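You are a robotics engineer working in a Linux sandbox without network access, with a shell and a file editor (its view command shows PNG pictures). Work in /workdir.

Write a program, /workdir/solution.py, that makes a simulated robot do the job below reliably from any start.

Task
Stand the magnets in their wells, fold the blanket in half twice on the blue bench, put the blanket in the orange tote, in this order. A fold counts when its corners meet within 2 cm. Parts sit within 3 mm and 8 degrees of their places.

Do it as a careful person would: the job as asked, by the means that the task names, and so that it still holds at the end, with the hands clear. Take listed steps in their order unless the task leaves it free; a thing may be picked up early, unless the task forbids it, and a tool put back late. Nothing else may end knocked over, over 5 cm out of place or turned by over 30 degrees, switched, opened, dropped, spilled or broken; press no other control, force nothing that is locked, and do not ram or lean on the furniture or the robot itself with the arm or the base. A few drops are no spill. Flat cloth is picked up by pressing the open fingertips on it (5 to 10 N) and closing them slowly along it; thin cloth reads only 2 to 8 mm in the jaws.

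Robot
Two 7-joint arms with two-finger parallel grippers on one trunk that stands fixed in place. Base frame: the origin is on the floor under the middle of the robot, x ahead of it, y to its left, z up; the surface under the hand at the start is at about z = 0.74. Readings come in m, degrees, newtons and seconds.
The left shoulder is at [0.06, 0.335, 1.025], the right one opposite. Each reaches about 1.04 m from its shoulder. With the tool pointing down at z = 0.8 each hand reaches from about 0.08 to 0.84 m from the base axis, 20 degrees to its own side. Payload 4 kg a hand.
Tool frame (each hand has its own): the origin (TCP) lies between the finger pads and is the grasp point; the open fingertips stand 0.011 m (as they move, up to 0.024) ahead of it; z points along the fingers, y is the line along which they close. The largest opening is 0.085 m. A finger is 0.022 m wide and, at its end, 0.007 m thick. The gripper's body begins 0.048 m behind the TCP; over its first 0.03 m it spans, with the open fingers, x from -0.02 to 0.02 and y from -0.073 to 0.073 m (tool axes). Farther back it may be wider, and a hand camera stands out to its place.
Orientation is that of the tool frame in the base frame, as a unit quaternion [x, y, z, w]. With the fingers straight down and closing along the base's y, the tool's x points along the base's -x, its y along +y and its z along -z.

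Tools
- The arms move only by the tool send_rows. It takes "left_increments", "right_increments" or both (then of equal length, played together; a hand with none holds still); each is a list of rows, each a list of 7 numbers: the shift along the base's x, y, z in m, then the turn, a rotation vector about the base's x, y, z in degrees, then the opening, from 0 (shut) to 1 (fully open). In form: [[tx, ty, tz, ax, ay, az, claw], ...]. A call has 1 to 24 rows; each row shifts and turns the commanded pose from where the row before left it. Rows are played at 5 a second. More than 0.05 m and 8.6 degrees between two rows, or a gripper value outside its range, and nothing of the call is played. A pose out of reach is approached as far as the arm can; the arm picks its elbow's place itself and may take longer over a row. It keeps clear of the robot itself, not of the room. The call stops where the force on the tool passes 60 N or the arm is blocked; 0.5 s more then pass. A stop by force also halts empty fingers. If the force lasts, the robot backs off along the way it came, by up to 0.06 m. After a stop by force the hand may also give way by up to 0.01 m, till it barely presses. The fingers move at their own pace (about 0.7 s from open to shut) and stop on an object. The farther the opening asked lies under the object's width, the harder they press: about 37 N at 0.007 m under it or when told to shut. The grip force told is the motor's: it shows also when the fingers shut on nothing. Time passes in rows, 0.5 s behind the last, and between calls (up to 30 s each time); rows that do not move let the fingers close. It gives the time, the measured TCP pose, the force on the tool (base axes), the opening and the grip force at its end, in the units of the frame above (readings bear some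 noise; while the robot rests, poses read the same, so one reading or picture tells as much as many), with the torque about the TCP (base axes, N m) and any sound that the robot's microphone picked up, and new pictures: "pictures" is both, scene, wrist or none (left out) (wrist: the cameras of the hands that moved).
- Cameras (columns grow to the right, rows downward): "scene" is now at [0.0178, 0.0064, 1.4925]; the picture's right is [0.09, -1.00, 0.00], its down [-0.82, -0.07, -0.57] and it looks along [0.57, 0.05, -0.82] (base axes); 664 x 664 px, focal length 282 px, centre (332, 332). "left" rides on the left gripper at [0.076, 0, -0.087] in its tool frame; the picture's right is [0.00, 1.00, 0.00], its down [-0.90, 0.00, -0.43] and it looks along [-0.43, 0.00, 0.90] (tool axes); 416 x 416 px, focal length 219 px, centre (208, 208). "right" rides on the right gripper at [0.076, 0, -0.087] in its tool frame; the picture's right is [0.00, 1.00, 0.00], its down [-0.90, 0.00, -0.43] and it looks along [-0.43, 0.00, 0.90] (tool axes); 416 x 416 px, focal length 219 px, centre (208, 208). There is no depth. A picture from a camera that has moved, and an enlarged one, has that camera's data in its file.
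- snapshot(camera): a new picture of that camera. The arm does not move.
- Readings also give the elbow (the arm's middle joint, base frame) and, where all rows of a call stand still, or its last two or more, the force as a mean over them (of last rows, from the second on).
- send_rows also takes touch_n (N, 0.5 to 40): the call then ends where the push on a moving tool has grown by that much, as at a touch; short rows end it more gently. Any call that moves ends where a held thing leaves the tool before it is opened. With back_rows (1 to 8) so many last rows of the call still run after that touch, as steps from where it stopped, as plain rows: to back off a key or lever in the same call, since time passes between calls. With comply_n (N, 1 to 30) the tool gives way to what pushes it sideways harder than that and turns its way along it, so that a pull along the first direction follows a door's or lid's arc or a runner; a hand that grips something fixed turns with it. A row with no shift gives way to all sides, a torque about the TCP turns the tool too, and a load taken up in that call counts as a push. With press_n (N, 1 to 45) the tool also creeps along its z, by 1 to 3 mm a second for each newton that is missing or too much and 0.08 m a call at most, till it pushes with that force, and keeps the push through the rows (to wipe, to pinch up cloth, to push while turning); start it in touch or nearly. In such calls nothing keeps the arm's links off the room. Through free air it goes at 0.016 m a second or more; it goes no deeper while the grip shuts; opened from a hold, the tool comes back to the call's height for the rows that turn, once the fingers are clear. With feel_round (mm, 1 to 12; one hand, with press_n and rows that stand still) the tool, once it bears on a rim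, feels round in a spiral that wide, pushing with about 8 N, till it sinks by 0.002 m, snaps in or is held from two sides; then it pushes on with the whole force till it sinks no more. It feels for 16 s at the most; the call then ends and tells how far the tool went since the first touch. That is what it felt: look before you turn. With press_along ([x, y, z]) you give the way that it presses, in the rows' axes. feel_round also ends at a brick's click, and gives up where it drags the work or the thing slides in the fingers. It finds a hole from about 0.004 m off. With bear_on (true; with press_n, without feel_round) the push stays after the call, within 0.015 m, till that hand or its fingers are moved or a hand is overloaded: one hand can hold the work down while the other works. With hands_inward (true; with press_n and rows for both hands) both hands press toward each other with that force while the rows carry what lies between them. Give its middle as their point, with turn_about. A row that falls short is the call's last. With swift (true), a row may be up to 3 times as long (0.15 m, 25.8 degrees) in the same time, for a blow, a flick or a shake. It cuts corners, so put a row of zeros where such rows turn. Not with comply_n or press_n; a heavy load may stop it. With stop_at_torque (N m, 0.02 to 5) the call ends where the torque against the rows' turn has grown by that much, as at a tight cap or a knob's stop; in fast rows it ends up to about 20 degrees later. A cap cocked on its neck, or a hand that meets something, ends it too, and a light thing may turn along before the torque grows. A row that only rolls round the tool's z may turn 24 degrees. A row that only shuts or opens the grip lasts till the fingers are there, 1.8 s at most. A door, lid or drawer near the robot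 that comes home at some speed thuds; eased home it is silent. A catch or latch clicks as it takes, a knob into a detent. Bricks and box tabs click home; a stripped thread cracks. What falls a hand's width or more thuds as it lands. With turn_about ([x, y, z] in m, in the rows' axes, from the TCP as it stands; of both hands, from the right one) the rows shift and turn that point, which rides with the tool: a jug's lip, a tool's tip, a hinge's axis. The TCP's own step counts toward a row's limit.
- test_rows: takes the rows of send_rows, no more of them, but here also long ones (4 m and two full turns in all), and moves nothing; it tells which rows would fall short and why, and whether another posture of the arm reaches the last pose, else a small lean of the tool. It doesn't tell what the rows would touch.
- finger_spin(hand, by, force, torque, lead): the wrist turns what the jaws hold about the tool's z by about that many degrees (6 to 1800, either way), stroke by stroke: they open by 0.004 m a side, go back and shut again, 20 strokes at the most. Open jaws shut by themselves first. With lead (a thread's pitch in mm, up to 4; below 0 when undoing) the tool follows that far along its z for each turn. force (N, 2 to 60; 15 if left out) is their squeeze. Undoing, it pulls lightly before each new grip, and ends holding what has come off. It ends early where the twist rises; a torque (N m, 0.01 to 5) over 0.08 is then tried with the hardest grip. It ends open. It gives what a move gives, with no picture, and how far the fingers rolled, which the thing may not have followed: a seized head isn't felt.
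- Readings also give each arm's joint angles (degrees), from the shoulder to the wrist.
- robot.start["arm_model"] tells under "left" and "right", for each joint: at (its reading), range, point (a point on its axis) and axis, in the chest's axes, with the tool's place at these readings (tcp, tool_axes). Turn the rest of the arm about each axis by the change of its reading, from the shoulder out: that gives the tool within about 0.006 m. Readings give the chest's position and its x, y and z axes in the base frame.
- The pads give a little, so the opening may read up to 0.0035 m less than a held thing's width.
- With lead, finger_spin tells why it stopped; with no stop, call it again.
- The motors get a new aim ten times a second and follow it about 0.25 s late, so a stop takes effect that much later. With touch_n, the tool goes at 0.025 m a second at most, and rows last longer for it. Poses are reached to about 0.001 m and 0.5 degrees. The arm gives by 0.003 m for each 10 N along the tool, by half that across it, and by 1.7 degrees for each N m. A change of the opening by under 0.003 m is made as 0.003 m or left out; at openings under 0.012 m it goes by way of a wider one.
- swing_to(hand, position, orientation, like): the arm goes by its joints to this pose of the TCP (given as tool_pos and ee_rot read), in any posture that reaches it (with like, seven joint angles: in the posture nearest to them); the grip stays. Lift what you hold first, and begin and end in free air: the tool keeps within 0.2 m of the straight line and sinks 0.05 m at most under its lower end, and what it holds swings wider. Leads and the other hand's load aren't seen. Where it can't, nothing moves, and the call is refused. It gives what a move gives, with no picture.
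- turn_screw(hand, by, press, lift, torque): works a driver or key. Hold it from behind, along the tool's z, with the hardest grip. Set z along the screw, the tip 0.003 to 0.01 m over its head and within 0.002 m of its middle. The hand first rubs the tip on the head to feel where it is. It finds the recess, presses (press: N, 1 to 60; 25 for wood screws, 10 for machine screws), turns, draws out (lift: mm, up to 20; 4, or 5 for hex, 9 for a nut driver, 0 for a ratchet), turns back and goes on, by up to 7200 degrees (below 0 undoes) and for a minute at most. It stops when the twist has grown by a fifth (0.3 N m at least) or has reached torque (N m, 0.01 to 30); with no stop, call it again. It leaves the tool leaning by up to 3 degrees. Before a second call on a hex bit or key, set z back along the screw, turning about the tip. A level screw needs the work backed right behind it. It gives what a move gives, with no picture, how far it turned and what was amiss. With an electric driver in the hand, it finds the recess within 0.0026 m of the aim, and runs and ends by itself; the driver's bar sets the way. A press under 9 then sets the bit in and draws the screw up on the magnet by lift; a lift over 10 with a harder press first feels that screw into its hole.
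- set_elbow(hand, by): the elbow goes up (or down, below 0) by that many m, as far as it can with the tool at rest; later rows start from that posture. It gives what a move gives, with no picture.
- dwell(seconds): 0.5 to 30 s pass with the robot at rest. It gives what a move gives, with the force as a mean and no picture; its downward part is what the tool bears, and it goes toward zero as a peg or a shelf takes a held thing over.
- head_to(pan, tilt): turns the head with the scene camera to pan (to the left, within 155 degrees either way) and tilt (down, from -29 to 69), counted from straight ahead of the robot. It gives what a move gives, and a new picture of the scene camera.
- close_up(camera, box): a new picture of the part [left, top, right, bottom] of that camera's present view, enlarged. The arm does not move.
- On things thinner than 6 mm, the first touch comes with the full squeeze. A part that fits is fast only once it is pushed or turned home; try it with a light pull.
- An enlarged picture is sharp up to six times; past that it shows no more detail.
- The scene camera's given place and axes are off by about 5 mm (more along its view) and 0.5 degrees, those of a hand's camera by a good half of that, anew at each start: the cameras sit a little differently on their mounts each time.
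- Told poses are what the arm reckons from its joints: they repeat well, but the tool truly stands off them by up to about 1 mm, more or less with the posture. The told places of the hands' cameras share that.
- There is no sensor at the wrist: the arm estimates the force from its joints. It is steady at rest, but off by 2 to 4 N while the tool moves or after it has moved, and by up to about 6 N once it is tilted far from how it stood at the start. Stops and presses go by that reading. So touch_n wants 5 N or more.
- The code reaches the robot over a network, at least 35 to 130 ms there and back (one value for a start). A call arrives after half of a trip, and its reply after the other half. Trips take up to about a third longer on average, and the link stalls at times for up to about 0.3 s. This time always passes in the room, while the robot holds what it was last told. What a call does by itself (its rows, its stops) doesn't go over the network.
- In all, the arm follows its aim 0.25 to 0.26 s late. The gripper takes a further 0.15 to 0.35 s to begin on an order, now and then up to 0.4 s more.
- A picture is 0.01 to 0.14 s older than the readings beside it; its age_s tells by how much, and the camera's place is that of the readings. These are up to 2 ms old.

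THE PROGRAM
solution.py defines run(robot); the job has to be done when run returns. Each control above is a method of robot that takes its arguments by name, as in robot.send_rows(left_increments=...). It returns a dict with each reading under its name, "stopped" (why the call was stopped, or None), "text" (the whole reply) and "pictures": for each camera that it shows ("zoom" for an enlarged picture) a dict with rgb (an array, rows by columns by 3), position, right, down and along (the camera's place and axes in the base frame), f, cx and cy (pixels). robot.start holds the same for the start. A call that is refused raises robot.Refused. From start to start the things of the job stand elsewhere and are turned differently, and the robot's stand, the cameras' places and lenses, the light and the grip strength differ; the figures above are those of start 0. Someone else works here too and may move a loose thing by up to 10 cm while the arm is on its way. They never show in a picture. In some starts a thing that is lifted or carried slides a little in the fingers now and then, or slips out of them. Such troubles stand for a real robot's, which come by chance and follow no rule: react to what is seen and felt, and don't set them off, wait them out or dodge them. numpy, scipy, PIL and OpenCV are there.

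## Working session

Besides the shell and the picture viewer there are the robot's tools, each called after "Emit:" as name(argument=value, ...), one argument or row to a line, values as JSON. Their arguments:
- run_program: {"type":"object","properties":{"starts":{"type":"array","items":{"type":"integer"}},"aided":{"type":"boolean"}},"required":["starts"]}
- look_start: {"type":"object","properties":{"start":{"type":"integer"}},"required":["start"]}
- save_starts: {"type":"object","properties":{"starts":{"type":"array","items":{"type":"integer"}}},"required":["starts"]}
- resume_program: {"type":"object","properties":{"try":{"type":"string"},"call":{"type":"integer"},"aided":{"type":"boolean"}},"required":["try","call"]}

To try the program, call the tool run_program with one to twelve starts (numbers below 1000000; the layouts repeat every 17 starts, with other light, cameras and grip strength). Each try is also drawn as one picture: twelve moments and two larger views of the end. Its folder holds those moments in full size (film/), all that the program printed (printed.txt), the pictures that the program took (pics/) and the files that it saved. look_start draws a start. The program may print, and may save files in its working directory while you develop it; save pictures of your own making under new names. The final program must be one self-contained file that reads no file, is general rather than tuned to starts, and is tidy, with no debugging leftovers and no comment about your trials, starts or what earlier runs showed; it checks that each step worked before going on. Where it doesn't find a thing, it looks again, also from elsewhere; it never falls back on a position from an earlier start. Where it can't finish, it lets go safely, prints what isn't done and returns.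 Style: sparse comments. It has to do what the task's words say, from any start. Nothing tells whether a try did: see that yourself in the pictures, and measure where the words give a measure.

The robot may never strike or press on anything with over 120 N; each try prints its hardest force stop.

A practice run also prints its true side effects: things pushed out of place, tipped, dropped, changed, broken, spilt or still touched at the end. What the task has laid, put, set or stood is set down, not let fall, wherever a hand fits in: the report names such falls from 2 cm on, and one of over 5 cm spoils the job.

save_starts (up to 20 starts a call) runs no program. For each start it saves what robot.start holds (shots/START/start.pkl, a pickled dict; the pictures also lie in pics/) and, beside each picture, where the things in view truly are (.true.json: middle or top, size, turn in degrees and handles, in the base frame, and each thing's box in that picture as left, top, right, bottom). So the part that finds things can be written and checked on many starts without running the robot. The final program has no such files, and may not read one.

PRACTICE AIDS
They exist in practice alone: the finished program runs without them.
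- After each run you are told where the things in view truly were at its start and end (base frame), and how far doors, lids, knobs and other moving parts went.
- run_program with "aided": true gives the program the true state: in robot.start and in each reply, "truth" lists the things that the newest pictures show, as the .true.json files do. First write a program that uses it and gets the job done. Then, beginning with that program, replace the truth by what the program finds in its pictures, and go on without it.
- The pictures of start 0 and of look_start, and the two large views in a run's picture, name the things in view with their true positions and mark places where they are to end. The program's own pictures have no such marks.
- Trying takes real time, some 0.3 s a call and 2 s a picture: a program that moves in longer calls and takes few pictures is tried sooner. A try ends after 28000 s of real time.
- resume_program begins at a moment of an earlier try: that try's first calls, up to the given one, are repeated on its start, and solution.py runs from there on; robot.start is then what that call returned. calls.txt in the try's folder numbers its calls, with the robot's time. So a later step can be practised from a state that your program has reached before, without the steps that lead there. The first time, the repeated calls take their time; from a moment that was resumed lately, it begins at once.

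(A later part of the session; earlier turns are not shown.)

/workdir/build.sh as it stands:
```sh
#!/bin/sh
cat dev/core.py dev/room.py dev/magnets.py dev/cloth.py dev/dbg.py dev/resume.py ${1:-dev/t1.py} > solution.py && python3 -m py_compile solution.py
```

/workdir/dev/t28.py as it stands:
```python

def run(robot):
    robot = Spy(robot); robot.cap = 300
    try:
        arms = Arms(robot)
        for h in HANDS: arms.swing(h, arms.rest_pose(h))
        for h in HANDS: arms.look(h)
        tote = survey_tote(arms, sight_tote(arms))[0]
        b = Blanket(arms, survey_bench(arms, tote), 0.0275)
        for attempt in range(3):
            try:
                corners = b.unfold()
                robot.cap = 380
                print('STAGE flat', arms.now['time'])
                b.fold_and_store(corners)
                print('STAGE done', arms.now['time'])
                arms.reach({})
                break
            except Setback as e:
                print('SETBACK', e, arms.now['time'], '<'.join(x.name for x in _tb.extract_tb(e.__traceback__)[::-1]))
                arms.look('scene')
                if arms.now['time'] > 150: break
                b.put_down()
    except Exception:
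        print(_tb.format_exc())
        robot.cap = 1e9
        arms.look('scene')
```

```bash
cd /workdir && cat dev/magnets.py dev/t12.py
```

```text
# ---------------------------------------------------------------- the magnets

KNOB, KNOB_LEVEL, WELL, WELL_DEPTH, WELL_LEVEL = 0.011, 0.029, 0.017, 0.01, 0.011
CARRY = 0.047


def knobs(view, level=KNOB_LEVEL):
    return [p for p in view.patches(view.deep_blue(), TOP + level) if 0.65 * KNOB < p.radius < 1.6 * KNOB]


def wells(view):
    red = view.r - (view.g + view.b) / 2
    floors = (view.r > 1.2 * view.g) & (red > 15) & (red > 0.45 * ndimage.maximum_filter(red, 7))
    return [p for p in view.patches(floors, TOP + WELL_LEVEL) if 0.75 * WELL < p.radius < 1.2 * WELL and p.roundness > 0.75]


def apart(a, b):
    return norm((a - b)[..., :2])


def nearest(patches, point):
    best = min(patches, key=lambda p: apart(p.middle, point), default=None)
    if best is None or apart(best.middle, point) > 0.02:
        raise Setback('a magnet or a well is not where it was seen')
    return best


def lying_way(knob):
    """The way from the stem to the knob of a magnet that lies on its side."""
    spread = knob.points - knob.middle
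    along, across = np.linalg.svd(spread, full_matrices=False)[2][:2]
    return along * np.sign((spread @ along) @ (spread @ across) ** 2)


def gripping(point, az, tilt, foot):
    """The pose in which the fingertips hold the knob of a magnet that stands at a point."""
    q = pose(at(point, TOP + foot + KNOB_LEVEL), az, tilt)
    return moved(q, 0.011 * axes(q)[2])


def peering(point, az, tilt):
    """A pose from which the hand's camera looks steeply down on a point, past the fingers."""
    q = pose(at(point, TOP + 0.075), az, np.minimum(tilt, 30))
    x, _, z = axes(q)
    slant = np.radians(np.clip(0, q[..., 4:5] - 20, q[..., 4:5] + 8))
    return moved(q, at(0.111 * z - 0.076 * x, 0) - 0.15 * np.tan(slant) * way(q[..., 3]))


class Magnets:
    def __init__(self, arms, tote):
        self.arms, self.tote = arms, tote
        self.seats = []

    def loose(self, view):
        """The magnets in view that have not been stood in a well."""
        return [p.middle for p in knobs(view) if self.tote.outside(p.middle) < 0.25
                and all(apart(p.middle, self.tote(*seat)) > 0.01 for seat in self.seats)]

    def survey(self):
        """The loose magnets and the empty wells."""
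        self.tote, view = survey_tote(self.arms, self.tote)
        seen = [p.middle for p in knobs(view, FLOOR + KNOB_LEVEL)]
        self.seats = [seat for seat in self.seats if any(apart(p, self.tote(*seat)) < 0.006 for p in seen)]
        print('survey', len(self.seats), np.array(self.loose(view)).ravel(), len(wells(view)))
        return self.loose(view), [p.middle for p in wells(view) if self.tote.outside(p.middle) < -WELL]

    def search(self):
        """Looks for loose magnets all round the tote."""
        for ahead, left in ((0.2, 0), (-0.25, 0), (0, -0.25), (0, 0.3), (0.25, -0.2), (0.25, 0.3)):
            spot = self.tote(ahead, left, 0.3)
            hand = nearer(spot)
            q = eye(hand, spot, 0.3)
            if strain(hand, q) < 1:
                loose = [p for p in self.loose(self.arms.view_at(hand, q)) if self.tote.outside(p) > 0]
                if loose:
                    return loose
        return []

    def foot(self, magnet):
        return FLOOR * (self.tote.outside(magnet) < 0)

    def effort(self, hand, q):
        idle = OTHER[hand]
        return (strain(hand, q) + straightness(hand, q) + (wrap(q[..., 3] - outward(hand, q)) / 250) ** 2
                + 5 * (clearance({hand: q, idle: self.arms.rest_pose(idle)}) < 0.08))

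    def plan(self, magnet, well, others):
        """The hand, its tilt, and its headings at the magnet and at the well."""
        tote, tilts = self.tote, np.arange(-25, 41, 5)
        picks = gripping(magnet, (tote.az + np.arange(0, 360, 15))[:, None], tilts, 0)
        drops = gripping(well, (tote.az + np.arange(0, 360, 90))[:, None], tilts, FLOOR)
        x, y, z = (a[..., None, :] for a in axes(picks))
        edges = np.array(list(itertools.product((-0.011, 0, 0.011), (-0.028, -0.018, 0.018, 0.028), (0, 0.02))))
        fingers = picks[..., None, :3] + edges[:, :1] * x + edges[:, 1:2] * y - edges[:, 2:] * z
        divider = abs(tote.local(fingers)[0] - tote.divider(well)) + np.maximum(tote.outside(fingers), 0)
        room = np.min([abs(tote.outside(fingers)), divider, *(apart(fingers, p) - KNOB for p in others)], 0).min(-1)
        plans = []
        for h in HANDS:
            pick_cost, drop_cost = (self.effort(h, q) + strain(h, peering(p, q[..., 3], tilts))
                                    for q, p in ((picks, magnet), (drops, well)))
            pick_cost += (np.maximum(0.012 - room, 0) / 0.008) ** 2
            drop_cost[1::2] += 0.15
            cost = pick_cost.min(0) + drop_cost.min(0) + (tilts / 45) ** 2
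            i = cost.argmin()
            plans.append((cost[i], h, tilts[i], picks[pick_cost[:, i].argmin(), i, 3], drops[drop_cost[:, i].argmin(), i, 3]))
        print('plan', min(plans))
        return min(plans)[1:]

    def calibrate(self, hand):
        for spot in (self.tote(0.1, 0.25), self.tote(0.05), self.tote(0, 0.2), self.tote(0.3, 0.2)):
            if hand not in self.arms.shift:
                self.arms.view_at(hand, eye(hand, spot, 0.1))

    def carry(self, hand, *points, **options):
        self.arms.go(hand, *points, **options)
        if not self.arms.holds(hand):
            raise Setback('the magnet slipped out')

    def grasp(self, hand, q):
        """Comes down round the knob and grips it."""
        arms = self.arms
        arms.go(hand, moved(q, 0.045 * UP), moved(q, 0.028 * UP))
        arms.go(hand, q, step=0.005, ease=False, touch_n=8)
        if arms.tip(hand)[2] > q[2] + 0.011:
            raise Setback('something is in the way of the fingers')
        arms.grip([hand], 0)
        print('miss', q[:3] - arms.tip(hand), arms.gap(hand))
        if not KNOB < arms.gap(hand) < 2.4 * KNOB:
            raise Setback('missed the magnet')

    def lower(self, hand, q):
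        """Comes down toward a pose until the magnet bears on something; gives the height that is left."""
        self.carry(hand, moved(q, -0.008 * UP), step=0.0025, ease=False, touch_n=7)
        return self.arms.tip(hand)[2] - q[2]

    def bring(self, hand, q, up=0.02):
        """Carries the magnet over the tote's rim, and down to just above a pose."""
        here = self.arms.pose(hand)
        z = max(here[2], q[2] + CARRY - FLOOR)
        self.carry(hand, moved(here, (z - here[2]) * UP), moved(q, (z - q[2]) * UP), step=0.035)
        self.carry(hand, moved(q, up * UP), step=0.005, ease=False, touch_n=8)

    def set_upright(self, hand, view, magnet):
        """Lays a tipped magnet out on the tote's floor, where there is room to turn it onto its base."""
        arms, foot = self.arms, self.foot(magnet)
        knob = nearest(knobs(view, foot + KNOB), magnet)
        axis = lying_way(knob)
        flips, tilts = np.array([0, 180])[:, None, None], np.arange(0, 31, 10)[:, None]
        ways = self.tote.az + np.arange(0, 360, 15)
        spots = self.tote(0, 0, FLOOR) + 0.06 * way(ways)
        start = pose(at(knob.middle + 0.004 * axis, TOP + foot + 0.004), heading(axis) + flips, tilts)
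        start[..., 2] += KNOB * np.sin(np.radians(tilts))
        rest = pose(spots, ways + flips, tilts)
        rest[..., 2] = start[..., 2] - foot + FLOOR
        under, over = pose(spots + 0.006 * UP, ways, -25), pose(spots + 0.03 * UP, ways, 55)
        cost = sum(self.effort(hand, q) for q in (start, rest, under, over)) + (tilts / 30) ** 2
        i, j, k = np.unravel_index(cost.argmin(), cost.shape)
        print('upright', cost.min(), knob.middle, axis, start[i, j, 0], rest[i, j, k])
        arms.claw[hand] = 0.04 / STROKE
        self.grasp(hand, start[i, j, 0])
        self.bring(hand, rest[i, j, k], 0.008)
        self.lower(hand, rest[i, j, k])
        arms.grip([hand], 0.04)
        arms.rise(hand, z=TOP + 0.06)
        knob = nearest(knobs(arms.view_from(hand, peering(spots[k], ways[k], 0), rest=2), FLOOR + KNOB), spots[k])
        axis = lying_way(knob)
        self.grasp(hand, pose(at(knob.middle + 0.002 * axis, under[k, 2]), heading(axis), -25))
        self.bring(hand, over[k], 0.014)
        self.lower(hand, over[k])
        arms.grip([hand], 0.045)

    def insert(self, hand, q):
        """Lowers the held magnet into a well, trying round the aim if it lands on the rim."""
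        self.bring(hand, q, WELL_DEPTH + 0.005)
        for offset in (np.zeros(3), *0.0017 * way(q[3] + np.array([0, 180, 60, 240, 120, 300]))):
            if offset.any():
                self.carry(hand, moved(self.arms.pose(hand), 0.004 * UP), moved(q, offset + (WELL_DEPTH + 0.005) * UP))
            height = self.lower(hand, moved(q, offset))
            print('height', height, q[:3] - self.arms.tip(hand))
            if height < 0.7 * WELL_DEPTH:
                return
        raise Setback('the magnet did not go into its well')

    def move(self, magnet, well, others):
        """Looks closely at the well and at the magnet, and brings the one into the other."""
        arms, foot = self.arms, self.foot(magnet)
        hand, tilt, pick_az, drop_az = self.plan(magnet, well, others)
        self.calibrate(hand)
        arms.reach({hand: moved(peering(well, drop_az, tilt), 0.04 * UP)})
        arms.claw[hand] = (0.031 if foot else 0.036) / STROKE
        grip = None
        try:
            if well is not magnet:
                well = nearest(wells(arms.view_from(hand, peering(well, drop_az, tilt), rest=2)), well).middle
            view = arms.view_from(hand, peering(magnet, pick_az, tilt), rest=2)
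            knob = nearest(knobs(view, foot + KNOB_LEVEL), magnet)
            print('knob', knob.middle, knob.radius, knob.roundness, 'well', well)
            if knob.roundness < 0.84:
                return self.set_upright(hand, view, knob.middle)
            q = gripping(knob.middle, pick_az, tilt, foot)
            self.grasp(hand, q)
            grip = arms.pose(hand)
            ahead = (q - grip)[:3] @ way(pick_az)
            if well is magnet:
                grip = pose(self.tote(0, 0, grip[2] - TOP), pick_az, tilt)
                raise Setback('a magnet covers the last well')
            self.insert(hand, gripping(well - ahead * way(drop_az), drop_az, tilt, FLOOR + grip[2] - q[2]))
            self.seats.append(self.tote.local(well))
        except Setback as setback:
            print('setback', setback)
            if arms.holds(hand):
                grip = pose(self.tote(0, 0, 0.03), *arms.pose(hand)[3:]) if grip is None else grip
                self.bring(hand, grip, 0.012)
                self.lower(hand, moved(grip, -0.015 * UP))
        finally:
            arms.grip([hand], max(0.031, arms.gap(hand)))
            arms.rise(hand, z=TOP + 0.08)

    def stand(self):
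        """Stands the magnets in the wells; tells whether all wells are full."""
        for _ in range(16):
            loose, empty = self.survey()
            empty = empty or [p for p in loose if self.tote.outside(p) < 0]
            if self.seats and not empty:
                return True
            loose = loose or self.search()
            if not loose or not empty:
                break
            magnet = min(loose, key=self.tote.outside)
            others = [p for p in loose if p is not magnet] + [self.tote(*seat) for seat in self.seats]
            self.move(magnet, max(empty, key=lambda p: apart(p, magnet)), others)
        return False

def run(robot):
    robot = Spy(robot)
    try:
        arms = Arms(robot)
        for h in HANDS: arms.swing(h, arms.rest_pose(h))
        for h in HANDS: arms.look(h)
        m = Magnets(arms, sight_tote(arms))
        print('rough', m.tote.origin, m.tote.az, m.tote.length, m.tote.width, robot.truth.get('tote'))
        print('RESULT', m.stand())
        bench = survey_bench(arms, m.tote)
        print('bench', bench.front.az, m.tote.local(bench.front.origin), m.tote.local(bench.middle), bench.room(bench.middle), m.tote.local(bench.heap))
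    except Exception:
        print(_tb.format_exc())
        arms.look('scene')
```

```bash
cd /workdir && time python3 dev/chk_plan2.py t1 2 3 4 15 1 7 9 2>&1 | cut -c1-230 | head -150; ./build.sh dev/t28.py
```

```text
===== 2
rough [(413.9, 'left', 67.5), (1.1, 'right', 0.0)]
flaps (array([-0.21,  0.35]), 0.0) rough (array([-0. ,  0.4]), 0.0) right 1.0s
   tail left (array([-0.09,  0.33]), 90.0) clr 0.18 head 0.03
       l 0.66/3(0,40,0) 0.60/9(0,15,0) 0.42/10(0,40,0) 0.42/10(0,40,0) 0.42/10(0,40,0) 0.42/10(0,40,0)
       r 0.49/7(0,25,0) 0.49/7(0,25,0) 0.49/7(0,25,0) 0.57/36(0,35,0) 0.63/61(28,25,0) 0.68/73(1,40,0)
   tail right (array([-0.  ,  0.28]), -30.0) clr 0.11 head 0.04
       l 0.49/7(0,25,0) 0.49/7(0,25,0) 0.49/7(0,25,0) 0.51/23(0,25,0) 0.51/47(-19,10,0) 0.62/60(-16,20,0)
       r 0.63/18(0,70,0) 0.62/32(0,60,0) 0.66/57(0,65,0) 0.66/57(0,65,0) 0.66/57(0,65,0) 0.66/57(0,65,0)
spreading [(8.6, -7.5, 1), (136.4, -7.5, -1), (5.7, 0.0, 1)]
packing [(216.4, 90.0, 1), (42.1, 90.0, -1), (3.9, -90.0, 1), (9.0, -90.0, -1)]
   fold1 (array([-0.06,  0.32]), -90.0) clr 0.16 head 0.01
       l 0.63/59(-99,0,0) 0.64/47(-99,0,0) 0.65/36(-99,0,0) 0.55/18(-100,0,0) 0.50/15(-100,0,15) 0.41/34(-100,0,15) 0.38/32(-100,0,0) 0.61/54(-96,0,0)
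       r 0.67/71(67,40,0) 0.64/59(70,50,0) 0.63/44(69,50,0) 0.55/28(61,40,0) 0.45/16(54,40,0) 0.41/39(48,30,0) 0.46/44(53,30,0) 0.64/66(69,40,0)
   fold2 clr 0.05 head 0.04
       l 0.54/50(8,10,0) 0.55/42(7,10,0) 0.58/36(5,10,0) 0.57/35(-1,10,0) 0.52/32(-9,20,0) 0.55/43(6,10,0) 0.55/46(11,10,0) 0.55/49(11,10,0)
       r 0.66/65(-63,20,0) 0.60/50(-60,20,-15) 0.64/48(-61,20,-15) 0.62/48(-61,20,-30) 0.66/57(-68,30,-30) 0.61/53(-61,20,-15) 0.64/58(-62,20,0) 0.63/60(-62,20,0)
   tote clr 0.05 head 0.02
       l 0.61/57(15,0,0) 0.64/50(15,0,0) 0.63/40(17,10,0) 0.65/43(12,10,15) 0.63/43(16,20,15) 0.65/57(28,20,15) 0.64/61(27,20,30) 0.64/64(27,20,30)
       r 0.59/56(-60,20,0) 0.53/40(-55,20,-15) 0.56/32(-53,20,-15) 0.58/36(-57,30,0) 0.57/37(-52,30,0) 0.44/35(-40,30,0) 0.45/38(-30,20,0) 0.44/41(-29,20,0)
===== 3
rough [(67.0, 'left', 7.5), (1.0, 'right', 0.0)]
flaps (array([-0.21,  0.37]), 0.0) rough (array([-0.  ,  0.43]), 0.0) right 0.7s
   tail left (array([-0.03,  0.3 ]), 45.0) clr 0.16 head 0.03
       l 0.67/6(0,40,0) 0.55/10(0,45,0) 0.60/39(0,45,0) 0.60/39(0,45,0) 0.60/39(0,45,0) 0.60/39(0,45,0)
       r 0.49/7(0,25,0) 0.49/7(0,25,0) 0.49/7(0,25,0) 0.64/41(0,25,0) 0.62/58(3,15,0) 0.66/70(3,40,0)
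   tail right (array([-0.03,  0.42]), -45.0) clr 0.11 head 0.04
       l 0.49/7(0,25,0) 0.49/7(0,25,0) 0.49/7(0,25,0) 0.47/17(0,25,0) 0.49/45(-39,10,0) 0.63/59(-29,10,0)
       r 0.64/23(0,75,0) 0.62/29(0,55,0) 0.63/45(0,50,0) 0.63/45(0,50,0) 0.63/45(0,50,0) 0.63/45(0,50,0)
spreading [(7.1, -7.5, 1), (67.2, -7.5, -1), (4.5, 0.0, 1)]
packing [(24.3, 90.0, 1), (6.4, 90.0, -1), (5.4, -90.0, 1), (6.6, -90.0, -1)]
   fold1 (array([-0.06,  0.32]), -90.0) clr 0.14 head 0.04
       l 0.62/58(-87,0,0) 0.63/46(-87,0,0) 0.64/35(-87,0,0) 0.54/17(-86,0,0) 0.49/14(-85,0,15) 0.40/34(-85,0,15) 0.38/32(-85,0,0) 0.60/54(-87,0,0)
       r 0.66/64(70,20,0) 0.64/52(74,30,0) 0.65/40(72,30,0) 0.58/25(62,20,0) 0.48/12(54,20,0) 0.39/34(54,20,0) 0.44/39(58,20,0) 0.64/61(69,20,0)
   fold2 clr 0.05 head 0.04
       l 0.62/58(16,0,0) 0.61/49(8,0,15) 0.65/46(14,0,0) 0.58/36(9,10,0) 0.57/37(2,10,0) 0.57/45(16,10,0) 0.63/55(19,0,0) 0.63/58(19,0,0)
       r 0.57/54(-59,20,0) 0.59/47(-59,20,0) 0.56/36(-56,20,-15) 0.61/43(-59,20,-15) 0.66/53(-62,20,-15) 0.59/50(-60,20,0) 0.55/48(-57,20,0) 0.55/50(-57,20,0)
   tote clr 0.05 head 0.01
       l 0.60/55(25,10,0) 0.62/48(26,10,0) 0.63/41(19,10,15) 0.62/41(23,20,15) 0.66/49(25,20,15) 0.66/61(30,20,30) 0.65/65(38,30,30) 0.66/68(38,30,30)
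       r 0.50/48(-54,20,0) 0.49/37(-58,30,0) 0.56/30(-51,20,0) 0.51/26(-50,30,0) 0.50/28(-44,30,0) 0.44/31(-25,20,0) 0.39/35(-6,20,-15) 0.38/38(-5,20,-15)
===== 4
rough [(8.7, 'left', 52.5), (77.9, 'right', -45.0)]
flaps (array([-0.21,  0.37]), 0.0) rough (array([0.08, 0.36]), 97.5) left 0.8s
   tail left (array([-0.08,  0.33]), 90.0) clr 0.10 head 0.04
       l 0.64/27(0,80,0) 0.61/28(0,55,0) 0.62/41(0,45,0) 0.62/41(0,45,0) 0.62/41(0,45,0) 0.62/41(0,45,0)
       r 0.49/7(0,25,0) 0.49/7(0,25,0) 0.49/7(0,25,0) 0.48/15(0,15,0) 0.40/38(51,10,0) 0.52/48(36,10,0)
   tail right (array([-0.06,  0.47]), -60.0) clr 0.19 head 0.03
       l 0.49/7(0,25,0) 0.49/7(0,25,0) 0.49/7(0,25,0) 0.60/40(0,35,0) 0.64/66(-36,35,0) 0.71/79(-25,40,0)!
       r 0.63/7(0,55,0) 0.59/9(0,25,0) 0.40/8(0,40,0) 0.40/8(0,40,0) 0.40/8(0,40,0) 0.40/8(0,40,0)
spreading [(63.7, 45.0, 1), (15.5, 45.0, -1), (1230.1, -45.0, 1)]
packing [(19.3, 45.0, 1), (12.6, 45.0, -1), (688.8, -135.0, 1), (813.3, -135.0, -1)]
   fold1 (array([-0.06,  0.33]), 90.0) clr 0.16 head 0.01
       l 0.60/57(9,20,0) 0.61/45(3,20,0) 0.64/35(-15,20,0) 0.64/36(-62,20,0) 0.61/34(-100,20,-15) 0.63/57(-99,20,0) 0.60/56(-99,20,-15) 0.67/72(-93,10,-45)
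       r 0.61/57(-38,10,0) 0.62/45(-42,10,0) 0.63/33(-56,10,0) 0.51/12(-95,10,0) 0.43/9(-117,0,30) 0.35/35(-117,0,30) 0.33/31(-118,0,15) 0.46/40(-110,0,0)
   fold2 clr 0.06 head 0.04
       l 0.62/59(15,20,0) 0.63/53(14,20,0) 0.64/47(12,20,0) 0.63/45(6,20,0) 0.62/46(0,20,0) 0.62/53(13,20,0) 0.63/57(17,20,0) 0.63/59(18,20,0)
       r 0.53/48(-36,0,0) 0.54/40(-36,0,0) 0.59/36(-38,0,0) 0.62/42(-43,0,0) 0.62/44(-52,10,0) 0.55/42(-37,0,0) 0.52/42(-33,0,0) 0.51/44(-33,0,0)
   tote clr 0.04 head -0.01
       l 0.65/63(22,20,0) 0.61/51(24,30,0) 0.66/48(25,30,0) 0.62/46(23,40,15) 0.67/55(25,40,15) 0.68/69(31,40,30) 0.69/77(31,40,45) 0.70/80(31,40,45)
       r 0.48/44(-28,0,0) 0.51/34(-27,0,0) 0.55/27(-25,0,0) 0.57/29(-19,0,0) 0.58/33(-14,0,0) 0.48/35(11,10,-15) 0.52/42(7,0,0) 0.52/45(8,0,0)
===== 15
rough [(2.5, 'left', 7.5), (0.7, 'right', 0.0)]
flaps (array([-0.21,  0.38]), 0.0) rough (array([-0. ,  0.4]), 0.0) right 0.7s
   tail left (array([-0.05,  0.31]), 60.0) clr 0.16 head 0.03
       l 0.65/7(0,50,0) 0.56/10(0,40,0) 0.54/28(0,40,0) 0.54/28(0,40,0) 0.54/28(0,40,0) 0.54/28(0,40,0)
       r 0.49/7(0,25,0) 0.49/7(0,25,0) 0.49/7(0,25,0) 0.57/31(0,25,0) 0.58/54(25,10,0) 0.63/63(4,30,0)
   tail right (array([-0.03,  0.42]), -45.0) clr 0.12 head 0.04
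       l 0.49/7(0,25,0) 0.49/7(0,25,0) 0.49/7(0,25,0) 0.50/21(0,25,0) 0.51/46(-28,10,0) 0.63/60(-22,15,0)
       r 0.63/15(0,65,0) 0.63/25(0,45,0) 0.63/42(0,45,0) 0.63/42(0,45,0) 0.63/42(0,45,0) 0.63/42(0,45,0)
spreading [(8.9, -7.5, 1), (35.9, 0.0, -1), (6.5, 0.0, 1)]
packing [(5.8, 90.0, 1), (3.1, 90.0, -1), (7.1, -90.0, 1), (10.1, -90.0, -1)]
   fold1 (array([-0.06,  0.32]), 90.0) clr 0.16 head 0.01
       l 0.62/57(-90,0,0) 0.63/46(-89,0,0) 0.64/35(-87,0,0) 0.55/18(-79,0,0) 0.45/5(-67,0,0) 0.35/28(-67,0,0) 0.40/33(-70,0,0) 0.61/55(-77,0,0)
       r 0.65/65(71,30,0) 0.65/53(72,30,0) 0.65/40(72,30,0) 0.53/21(74,30,0) 0.41/6(76,30,0) 0.39/39(79,30,-15) 0.38/39(78,30,0) 0.60/58(83,30,0)
   fold2 clr 0.05 head 0.04
       l 0.41/41(43,20,0) 0.41/30(42,20,0) 0.43/19(40,20,0) 0.35/13(37,30,0) 0.36/14(22,20,0) 0.40/31(41,20,0) 0.43/37(46,20,0) 0.43/40(46,20,0)
       r 0.66/64(-36,10,0) 0.63/52(-30,10,-15) 0.66/50(-32,10,-15) 0.65/50(-40,20,-15) 0.63/51(-39,20,-30) 0.63/54(-31,10,-15) 0.65/59(-34,10,0) 0.65/60(-33,10,0)
   tote clr 0.05 head 0.03
       l 0.46/45(50,20,0) 0.45/33(56,30,0) 0.54/28(50,20,0) 0.55/32(54,30,0) 0.59/39(53,30,0) 0.61/54(57,30,15) 0.66/64(60,30,15) 0.66/67(60,30,15)
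       r 0.62/58(-30,10,0) 0.64/50(-29,10,0) 0.64/42(-20,10,-15) 0.61/38(-18,20,-15) 0.62/42(-14,20,-15) 0.64/53(-7,10,0) 0.63/55(-2,10,0) 0.63/57(-1,10,0)
===== 1
rough [(2.7, 'left', 7.5), (0.1, 'right', 0.0)]
flaps (array([-0.21,  0.38]), 0.0) rough (array([-0. ,  0.4]), 0.0) right 0.6s
   tail left (array([0.04, 0.31]), 60.0) clr 0.16 head 0.03
       l 0.64/6(0,50,0) 0.55/8(0,40,0) 0.53/27(0,40,0) 0.53/27(0,40,0) 0.53/27(0,40,0) 0.53/27(0,40,0)
       r 0.49/7(0,25,0) 0.49/7(0,25,0) 0.49/7(0,25,0) 0.56/30(0,25,0) 0.58/53(24,10,0) 0.63/63(22,30,0)
   tail right (array([-0.  ,  0.39]), -30.0) clr 0.11 head 0.04
       l 0.49/7(0,25,0) 0.49/7(0,25,0) 0.49/7(0,25,0) 0.46/16(0,25,0) 0.45/42(-5,10,0) 0.62/58(-3,10,0)
       r 0.63/7(0,55,0) 0.59/19(0,45,0) 0.63/43(0,45,0) 0.63/43(0,45,0) 0.63/43(0,45,0) 0.63/43(0,45,0)
spreading [(5.4, -15.0, 1), (11.3, 0.0, -1), (6.8, 0.0, 1)]
packing [(4.5, 90.0, 1), (2.3, 90.0, -1), (5.2, -90.0, 1), (6.7, -90.0, -1)]
   fold1 (array([-0.06,  0.32]), 90.0) clr 0.15 head 0.04
       l 0.60/55(75,0,0) 0.61/43(77,0,0) 0.62/30(81,0,0) 0.50/10(96,0,0) 0.44/4(113,0,-15) 0.33/29(113,0,-15) 0.38/34(109,0,-15) 0.52/45(104,0,0)
       r 0.60/55(43,10,0) 0.61/43(43,10,0) 0.62/31(45,10,0) 0.51/13(48,10,0) 0.45/8(58,10,-15) 0.35/31(58,10,-15) 0.37/31(48,0,0) 0.53/47(70,10,0)
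   fold2 clr 0.06 head 0.04
       l 0.38/37(48,10,0) 0.39/25(47,10,0) 0.41/14(45,10,0) 0.38/9(36,10,0) 0.34/7(26,10,0) 0.38/26(46,10,0) 0.40/33(50,10,0) 0.40/36(51,10,0)
       r 0.63/59(-38,0,0) 0.65/53(-38,0,0) 0.63/44(-34,0,-15) 0.67/50(-39,0,-15) 0.64/51(-37,0,-30) 0.65/55(-39,0,0) 0.62/54(-36,0,0) 0.61/55(-36,0,0)
   tote clr 0.05 head 0.03
       l 0.44/41(55,10,0) 0.47/30(55,10,0) 0.49/21(60,20,0) 0.57/30(53,10,0) 0.57/34(57,20,0) 0.62/50(56,10,15) 0.63/58(63,20,15) 0.64/61(63,20,15)
       r 0.58/53(-32,0,0) 0.60/45(-31,0,0) 0.64/41(-29,0,0) 0.62/39(-17,0,-15) 0.64/43(-13,0,-15) 0.60/47(-8,0,0) 0.59/49(-2,0,0) 0.58/52(-1,0,0)
===== 7
rough [(0.1, 'left', 0.0), (0.2, 'right', -7.5)]
flaps (array([-0.21,  0.35]), 0.0) rough (array([-0.  ,  0.43]), 0.0) left 0.6s
   tail left (array([-0.02,  0.37]), 45.0) clr 0.11 head 0.04
       l 0.63/7(0,55,0) 0.55/11(0,45,0) 0.54/30(0,45,0) 0.54/30(0,45,0) 0.54/30(0,45,0) 0.54/30(0,45,0)
       r 0.49/7(0,25,0) 0.49/7(0,25,0) 0.49/7(0,25,0) 0.46/15(0,25,0) 0.45/42(18,10,0) 0.61/57(13,10,0)
   tail right (array([0.01, 0.54]), -45.0) clr 0.12 head 0.04
       l 0.49/7(0,25,0) 0.49/7(0,25,0) 0.49/7(0,25,0) 0.49/20(0,25,0) 0.49/45(-17,10,0) 0.62/59(-13,15,0)
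       r 0.63/7(0,55,0) 0.56/13(0,45,0) 0.56/33(0,45,0) 0.56/33(0,45,0) 0.56/33(0,45,0) 0.56/33(0,45,0)
spreading [(9.4, 15.0, 1), (11.7, 0.0, -1), (11.6, 0.0, 1)]
packing [(25.8, 90.0, 1), (6.6, 90.0, -1), (75.9, -90.0, 1), (169.4, -90.0, -1)]
   fold1 (array([-0.06,  0.37]), 90.0) clr 0.12 head 0.04
       l 0.58/53(-49,0,0) 0.60/41(-48,0,0) 0.62/30(-48,0,0) 0.54/17(-45,0,0) 0.46/7(-37,0,0) 0.36/29(-37,0,0) 0.40/33(-44,0,0) 0.57/51(-60,0,0)
       r 0.61/57(-86,0,0) 0.62/45(-87,0,0) 0.63/31(-90,0,0) 0.50/10(-99,0,0) 0.44/5(-116,10,15) 0.34/30(-116,10,15) 0.37/33(-103,0,15) 0.51/44(-100,0,0)
   fold2 clr 0.06 head 0.04
       l 0.50/46(60,10,0) 0.51/37(59,10,0) 0.48/26(64,20,0) 0.43/19(60,20,0) 0.41/18(47,10,0) 0.49/37(58,10,0) 0.52/44(61,10,0) 0.53/47(61,10,0)
       r 0.55/50(-26,0,0) 0.57/43(-26,0,0) 0.60/39(-28,0,0) 0.63/44(-34,0,0) 0.61/43(-32,0,-15) 0.57/45(-27,0,0) 0.54/45(-23,0,0) 0.54/47(-23,0,0)
   tote clr 0.06 head 0.00
       l 0.57/52(64,10,0) 0.59/45(63,10,0) 0.58/33(59,10,15) 0.64/42(59,10,15) 0.62/44(55,10,30) 0.65/63(58,10,45) 0.68/73(65,20,45) 0.69/76(65,20,45)
       r 0.52/47(-18,0,0) 0.52/36(-7,0,-15) 0.59/32(-14,0,0) 0.60/35(0,0,-15) 0.63/40(-2,0,0) 0.61/48(11,0,0) 0.61/53(16,0,0) 0.61/55(17,0,0)
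===== 9
rough [(0.1, 'left', 0.0), (0.6, 'right', -7.5)]
flaps (array([-0.21,  0.35]), 0.0) rough (array([-0.  ,  0.43]), 0.0) left 0.6s
   tail left (array([0.03, 0.42]), 45.0) clr 0.11 head 0.04
       l 0.63/8(0,55,0) 0.55/11(0,45,0) 0.54/29(0,45,0) 0.54/29(0,45,0) 0.54/29(0,45,0) 0.54/29(0,45,0)
       r 0.49/7(0,25,0) 0.49/7(0,25,0) 0.49/7(0,25,0) 0.45/14(0,25,0) 0.44/41(18,10,0) 0.60/56(13,10,0)
   tail right (array([0.07, 0.54]), -45.0) clr 0.13 head 0.04
       l 0.49/7(0,25,0) 0.49/7(0,25,0) 0.49/7(0,25,0) 0.52/24(0,25,0) 0.52/48(-13,10,0) 0.63/61(-10,20,0)
       r 0.64/6(0,50,0) 0.55/11(0,45,0) 0.56/33(0,45,0) 0.56/33(0,45,0) 0.56/33(0,45,0) 0.56/33(0,45,0)
spreading [(7.1, 15.0, 1), (11.5, 0.0, -1), (11.9, 0.0, 1)]
packing [(61.6, 90.0, 1), (12.7, 90.0, -1), (120.8, -90.0, 1), (227.9, -90.0, -1)]
   fold1 (array([-0.06,  0.43]), 90.0) clr 0.14 head 0.04
       l 0.58/53(-39,0,0) 0.59/41(-39,0,0) 0.61/29(-39,0,0) 0.52/14(-38,0,0) 0.47/9(-26,-10,0) 0.37/31(-26,-10,0) 0.36/30(-39,0,0) 0.53/46(-59,0,0)
       r 0.55/50(-79,0,0) 0.56/37(-80,0,0) 0.58/23(-84,0,0) 0.52/15(-95,0,15) 0.43/9(-106,0,30) 0.34/35(-106,0,30) 0.33/30(-107,0,15) 0.46/40(-102,0,0)
   fold2 clr 0.05 head 0.04
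       l 0.47/43(64,10,0) 0.47/33(64,10,0) 0.48/24(62,10,0) 0.44/17(58,10,0) 0.38/13(52,10,0) 0.46/34(63,10,0) 0.49/41(65,10,0) 0.50/44(66,10,0)
       r 0.51/46(-29,0,0) 0.53/38(-30,0,0) 0.57/34(-32,0,0) 0.60/39(-38,0,0) 0.63/45(-42,0,0) 0.53/40(-31,0,0) 0.50/41(-27,0,0) 0.50/43(-26,0,0)
   tote clr 0.06 head 0.00
       l 0.54/49(68,10,0) 0.57/41(68,10,0) 0.56/30(64,10,15) 0.64/42(64,10,15) 0.64/46(61,10,30) 0.66/65(69,20,45) 0.68/77(64,10,60) 0.72/83(71,20,45)!
       r 0.48/43(-21,0,0) 0.47/31(-9,0,-15) 0.54/26(-15,0,0) 0.56/29(3,0,-15) 0.58/34(2,0,0) 0.57/43(17,0,0) 0.58/49(23,0,0) 0.58/51(23,0,0)
real	0m14.416s
user	0m12.691s
sys	0m1.927s
```

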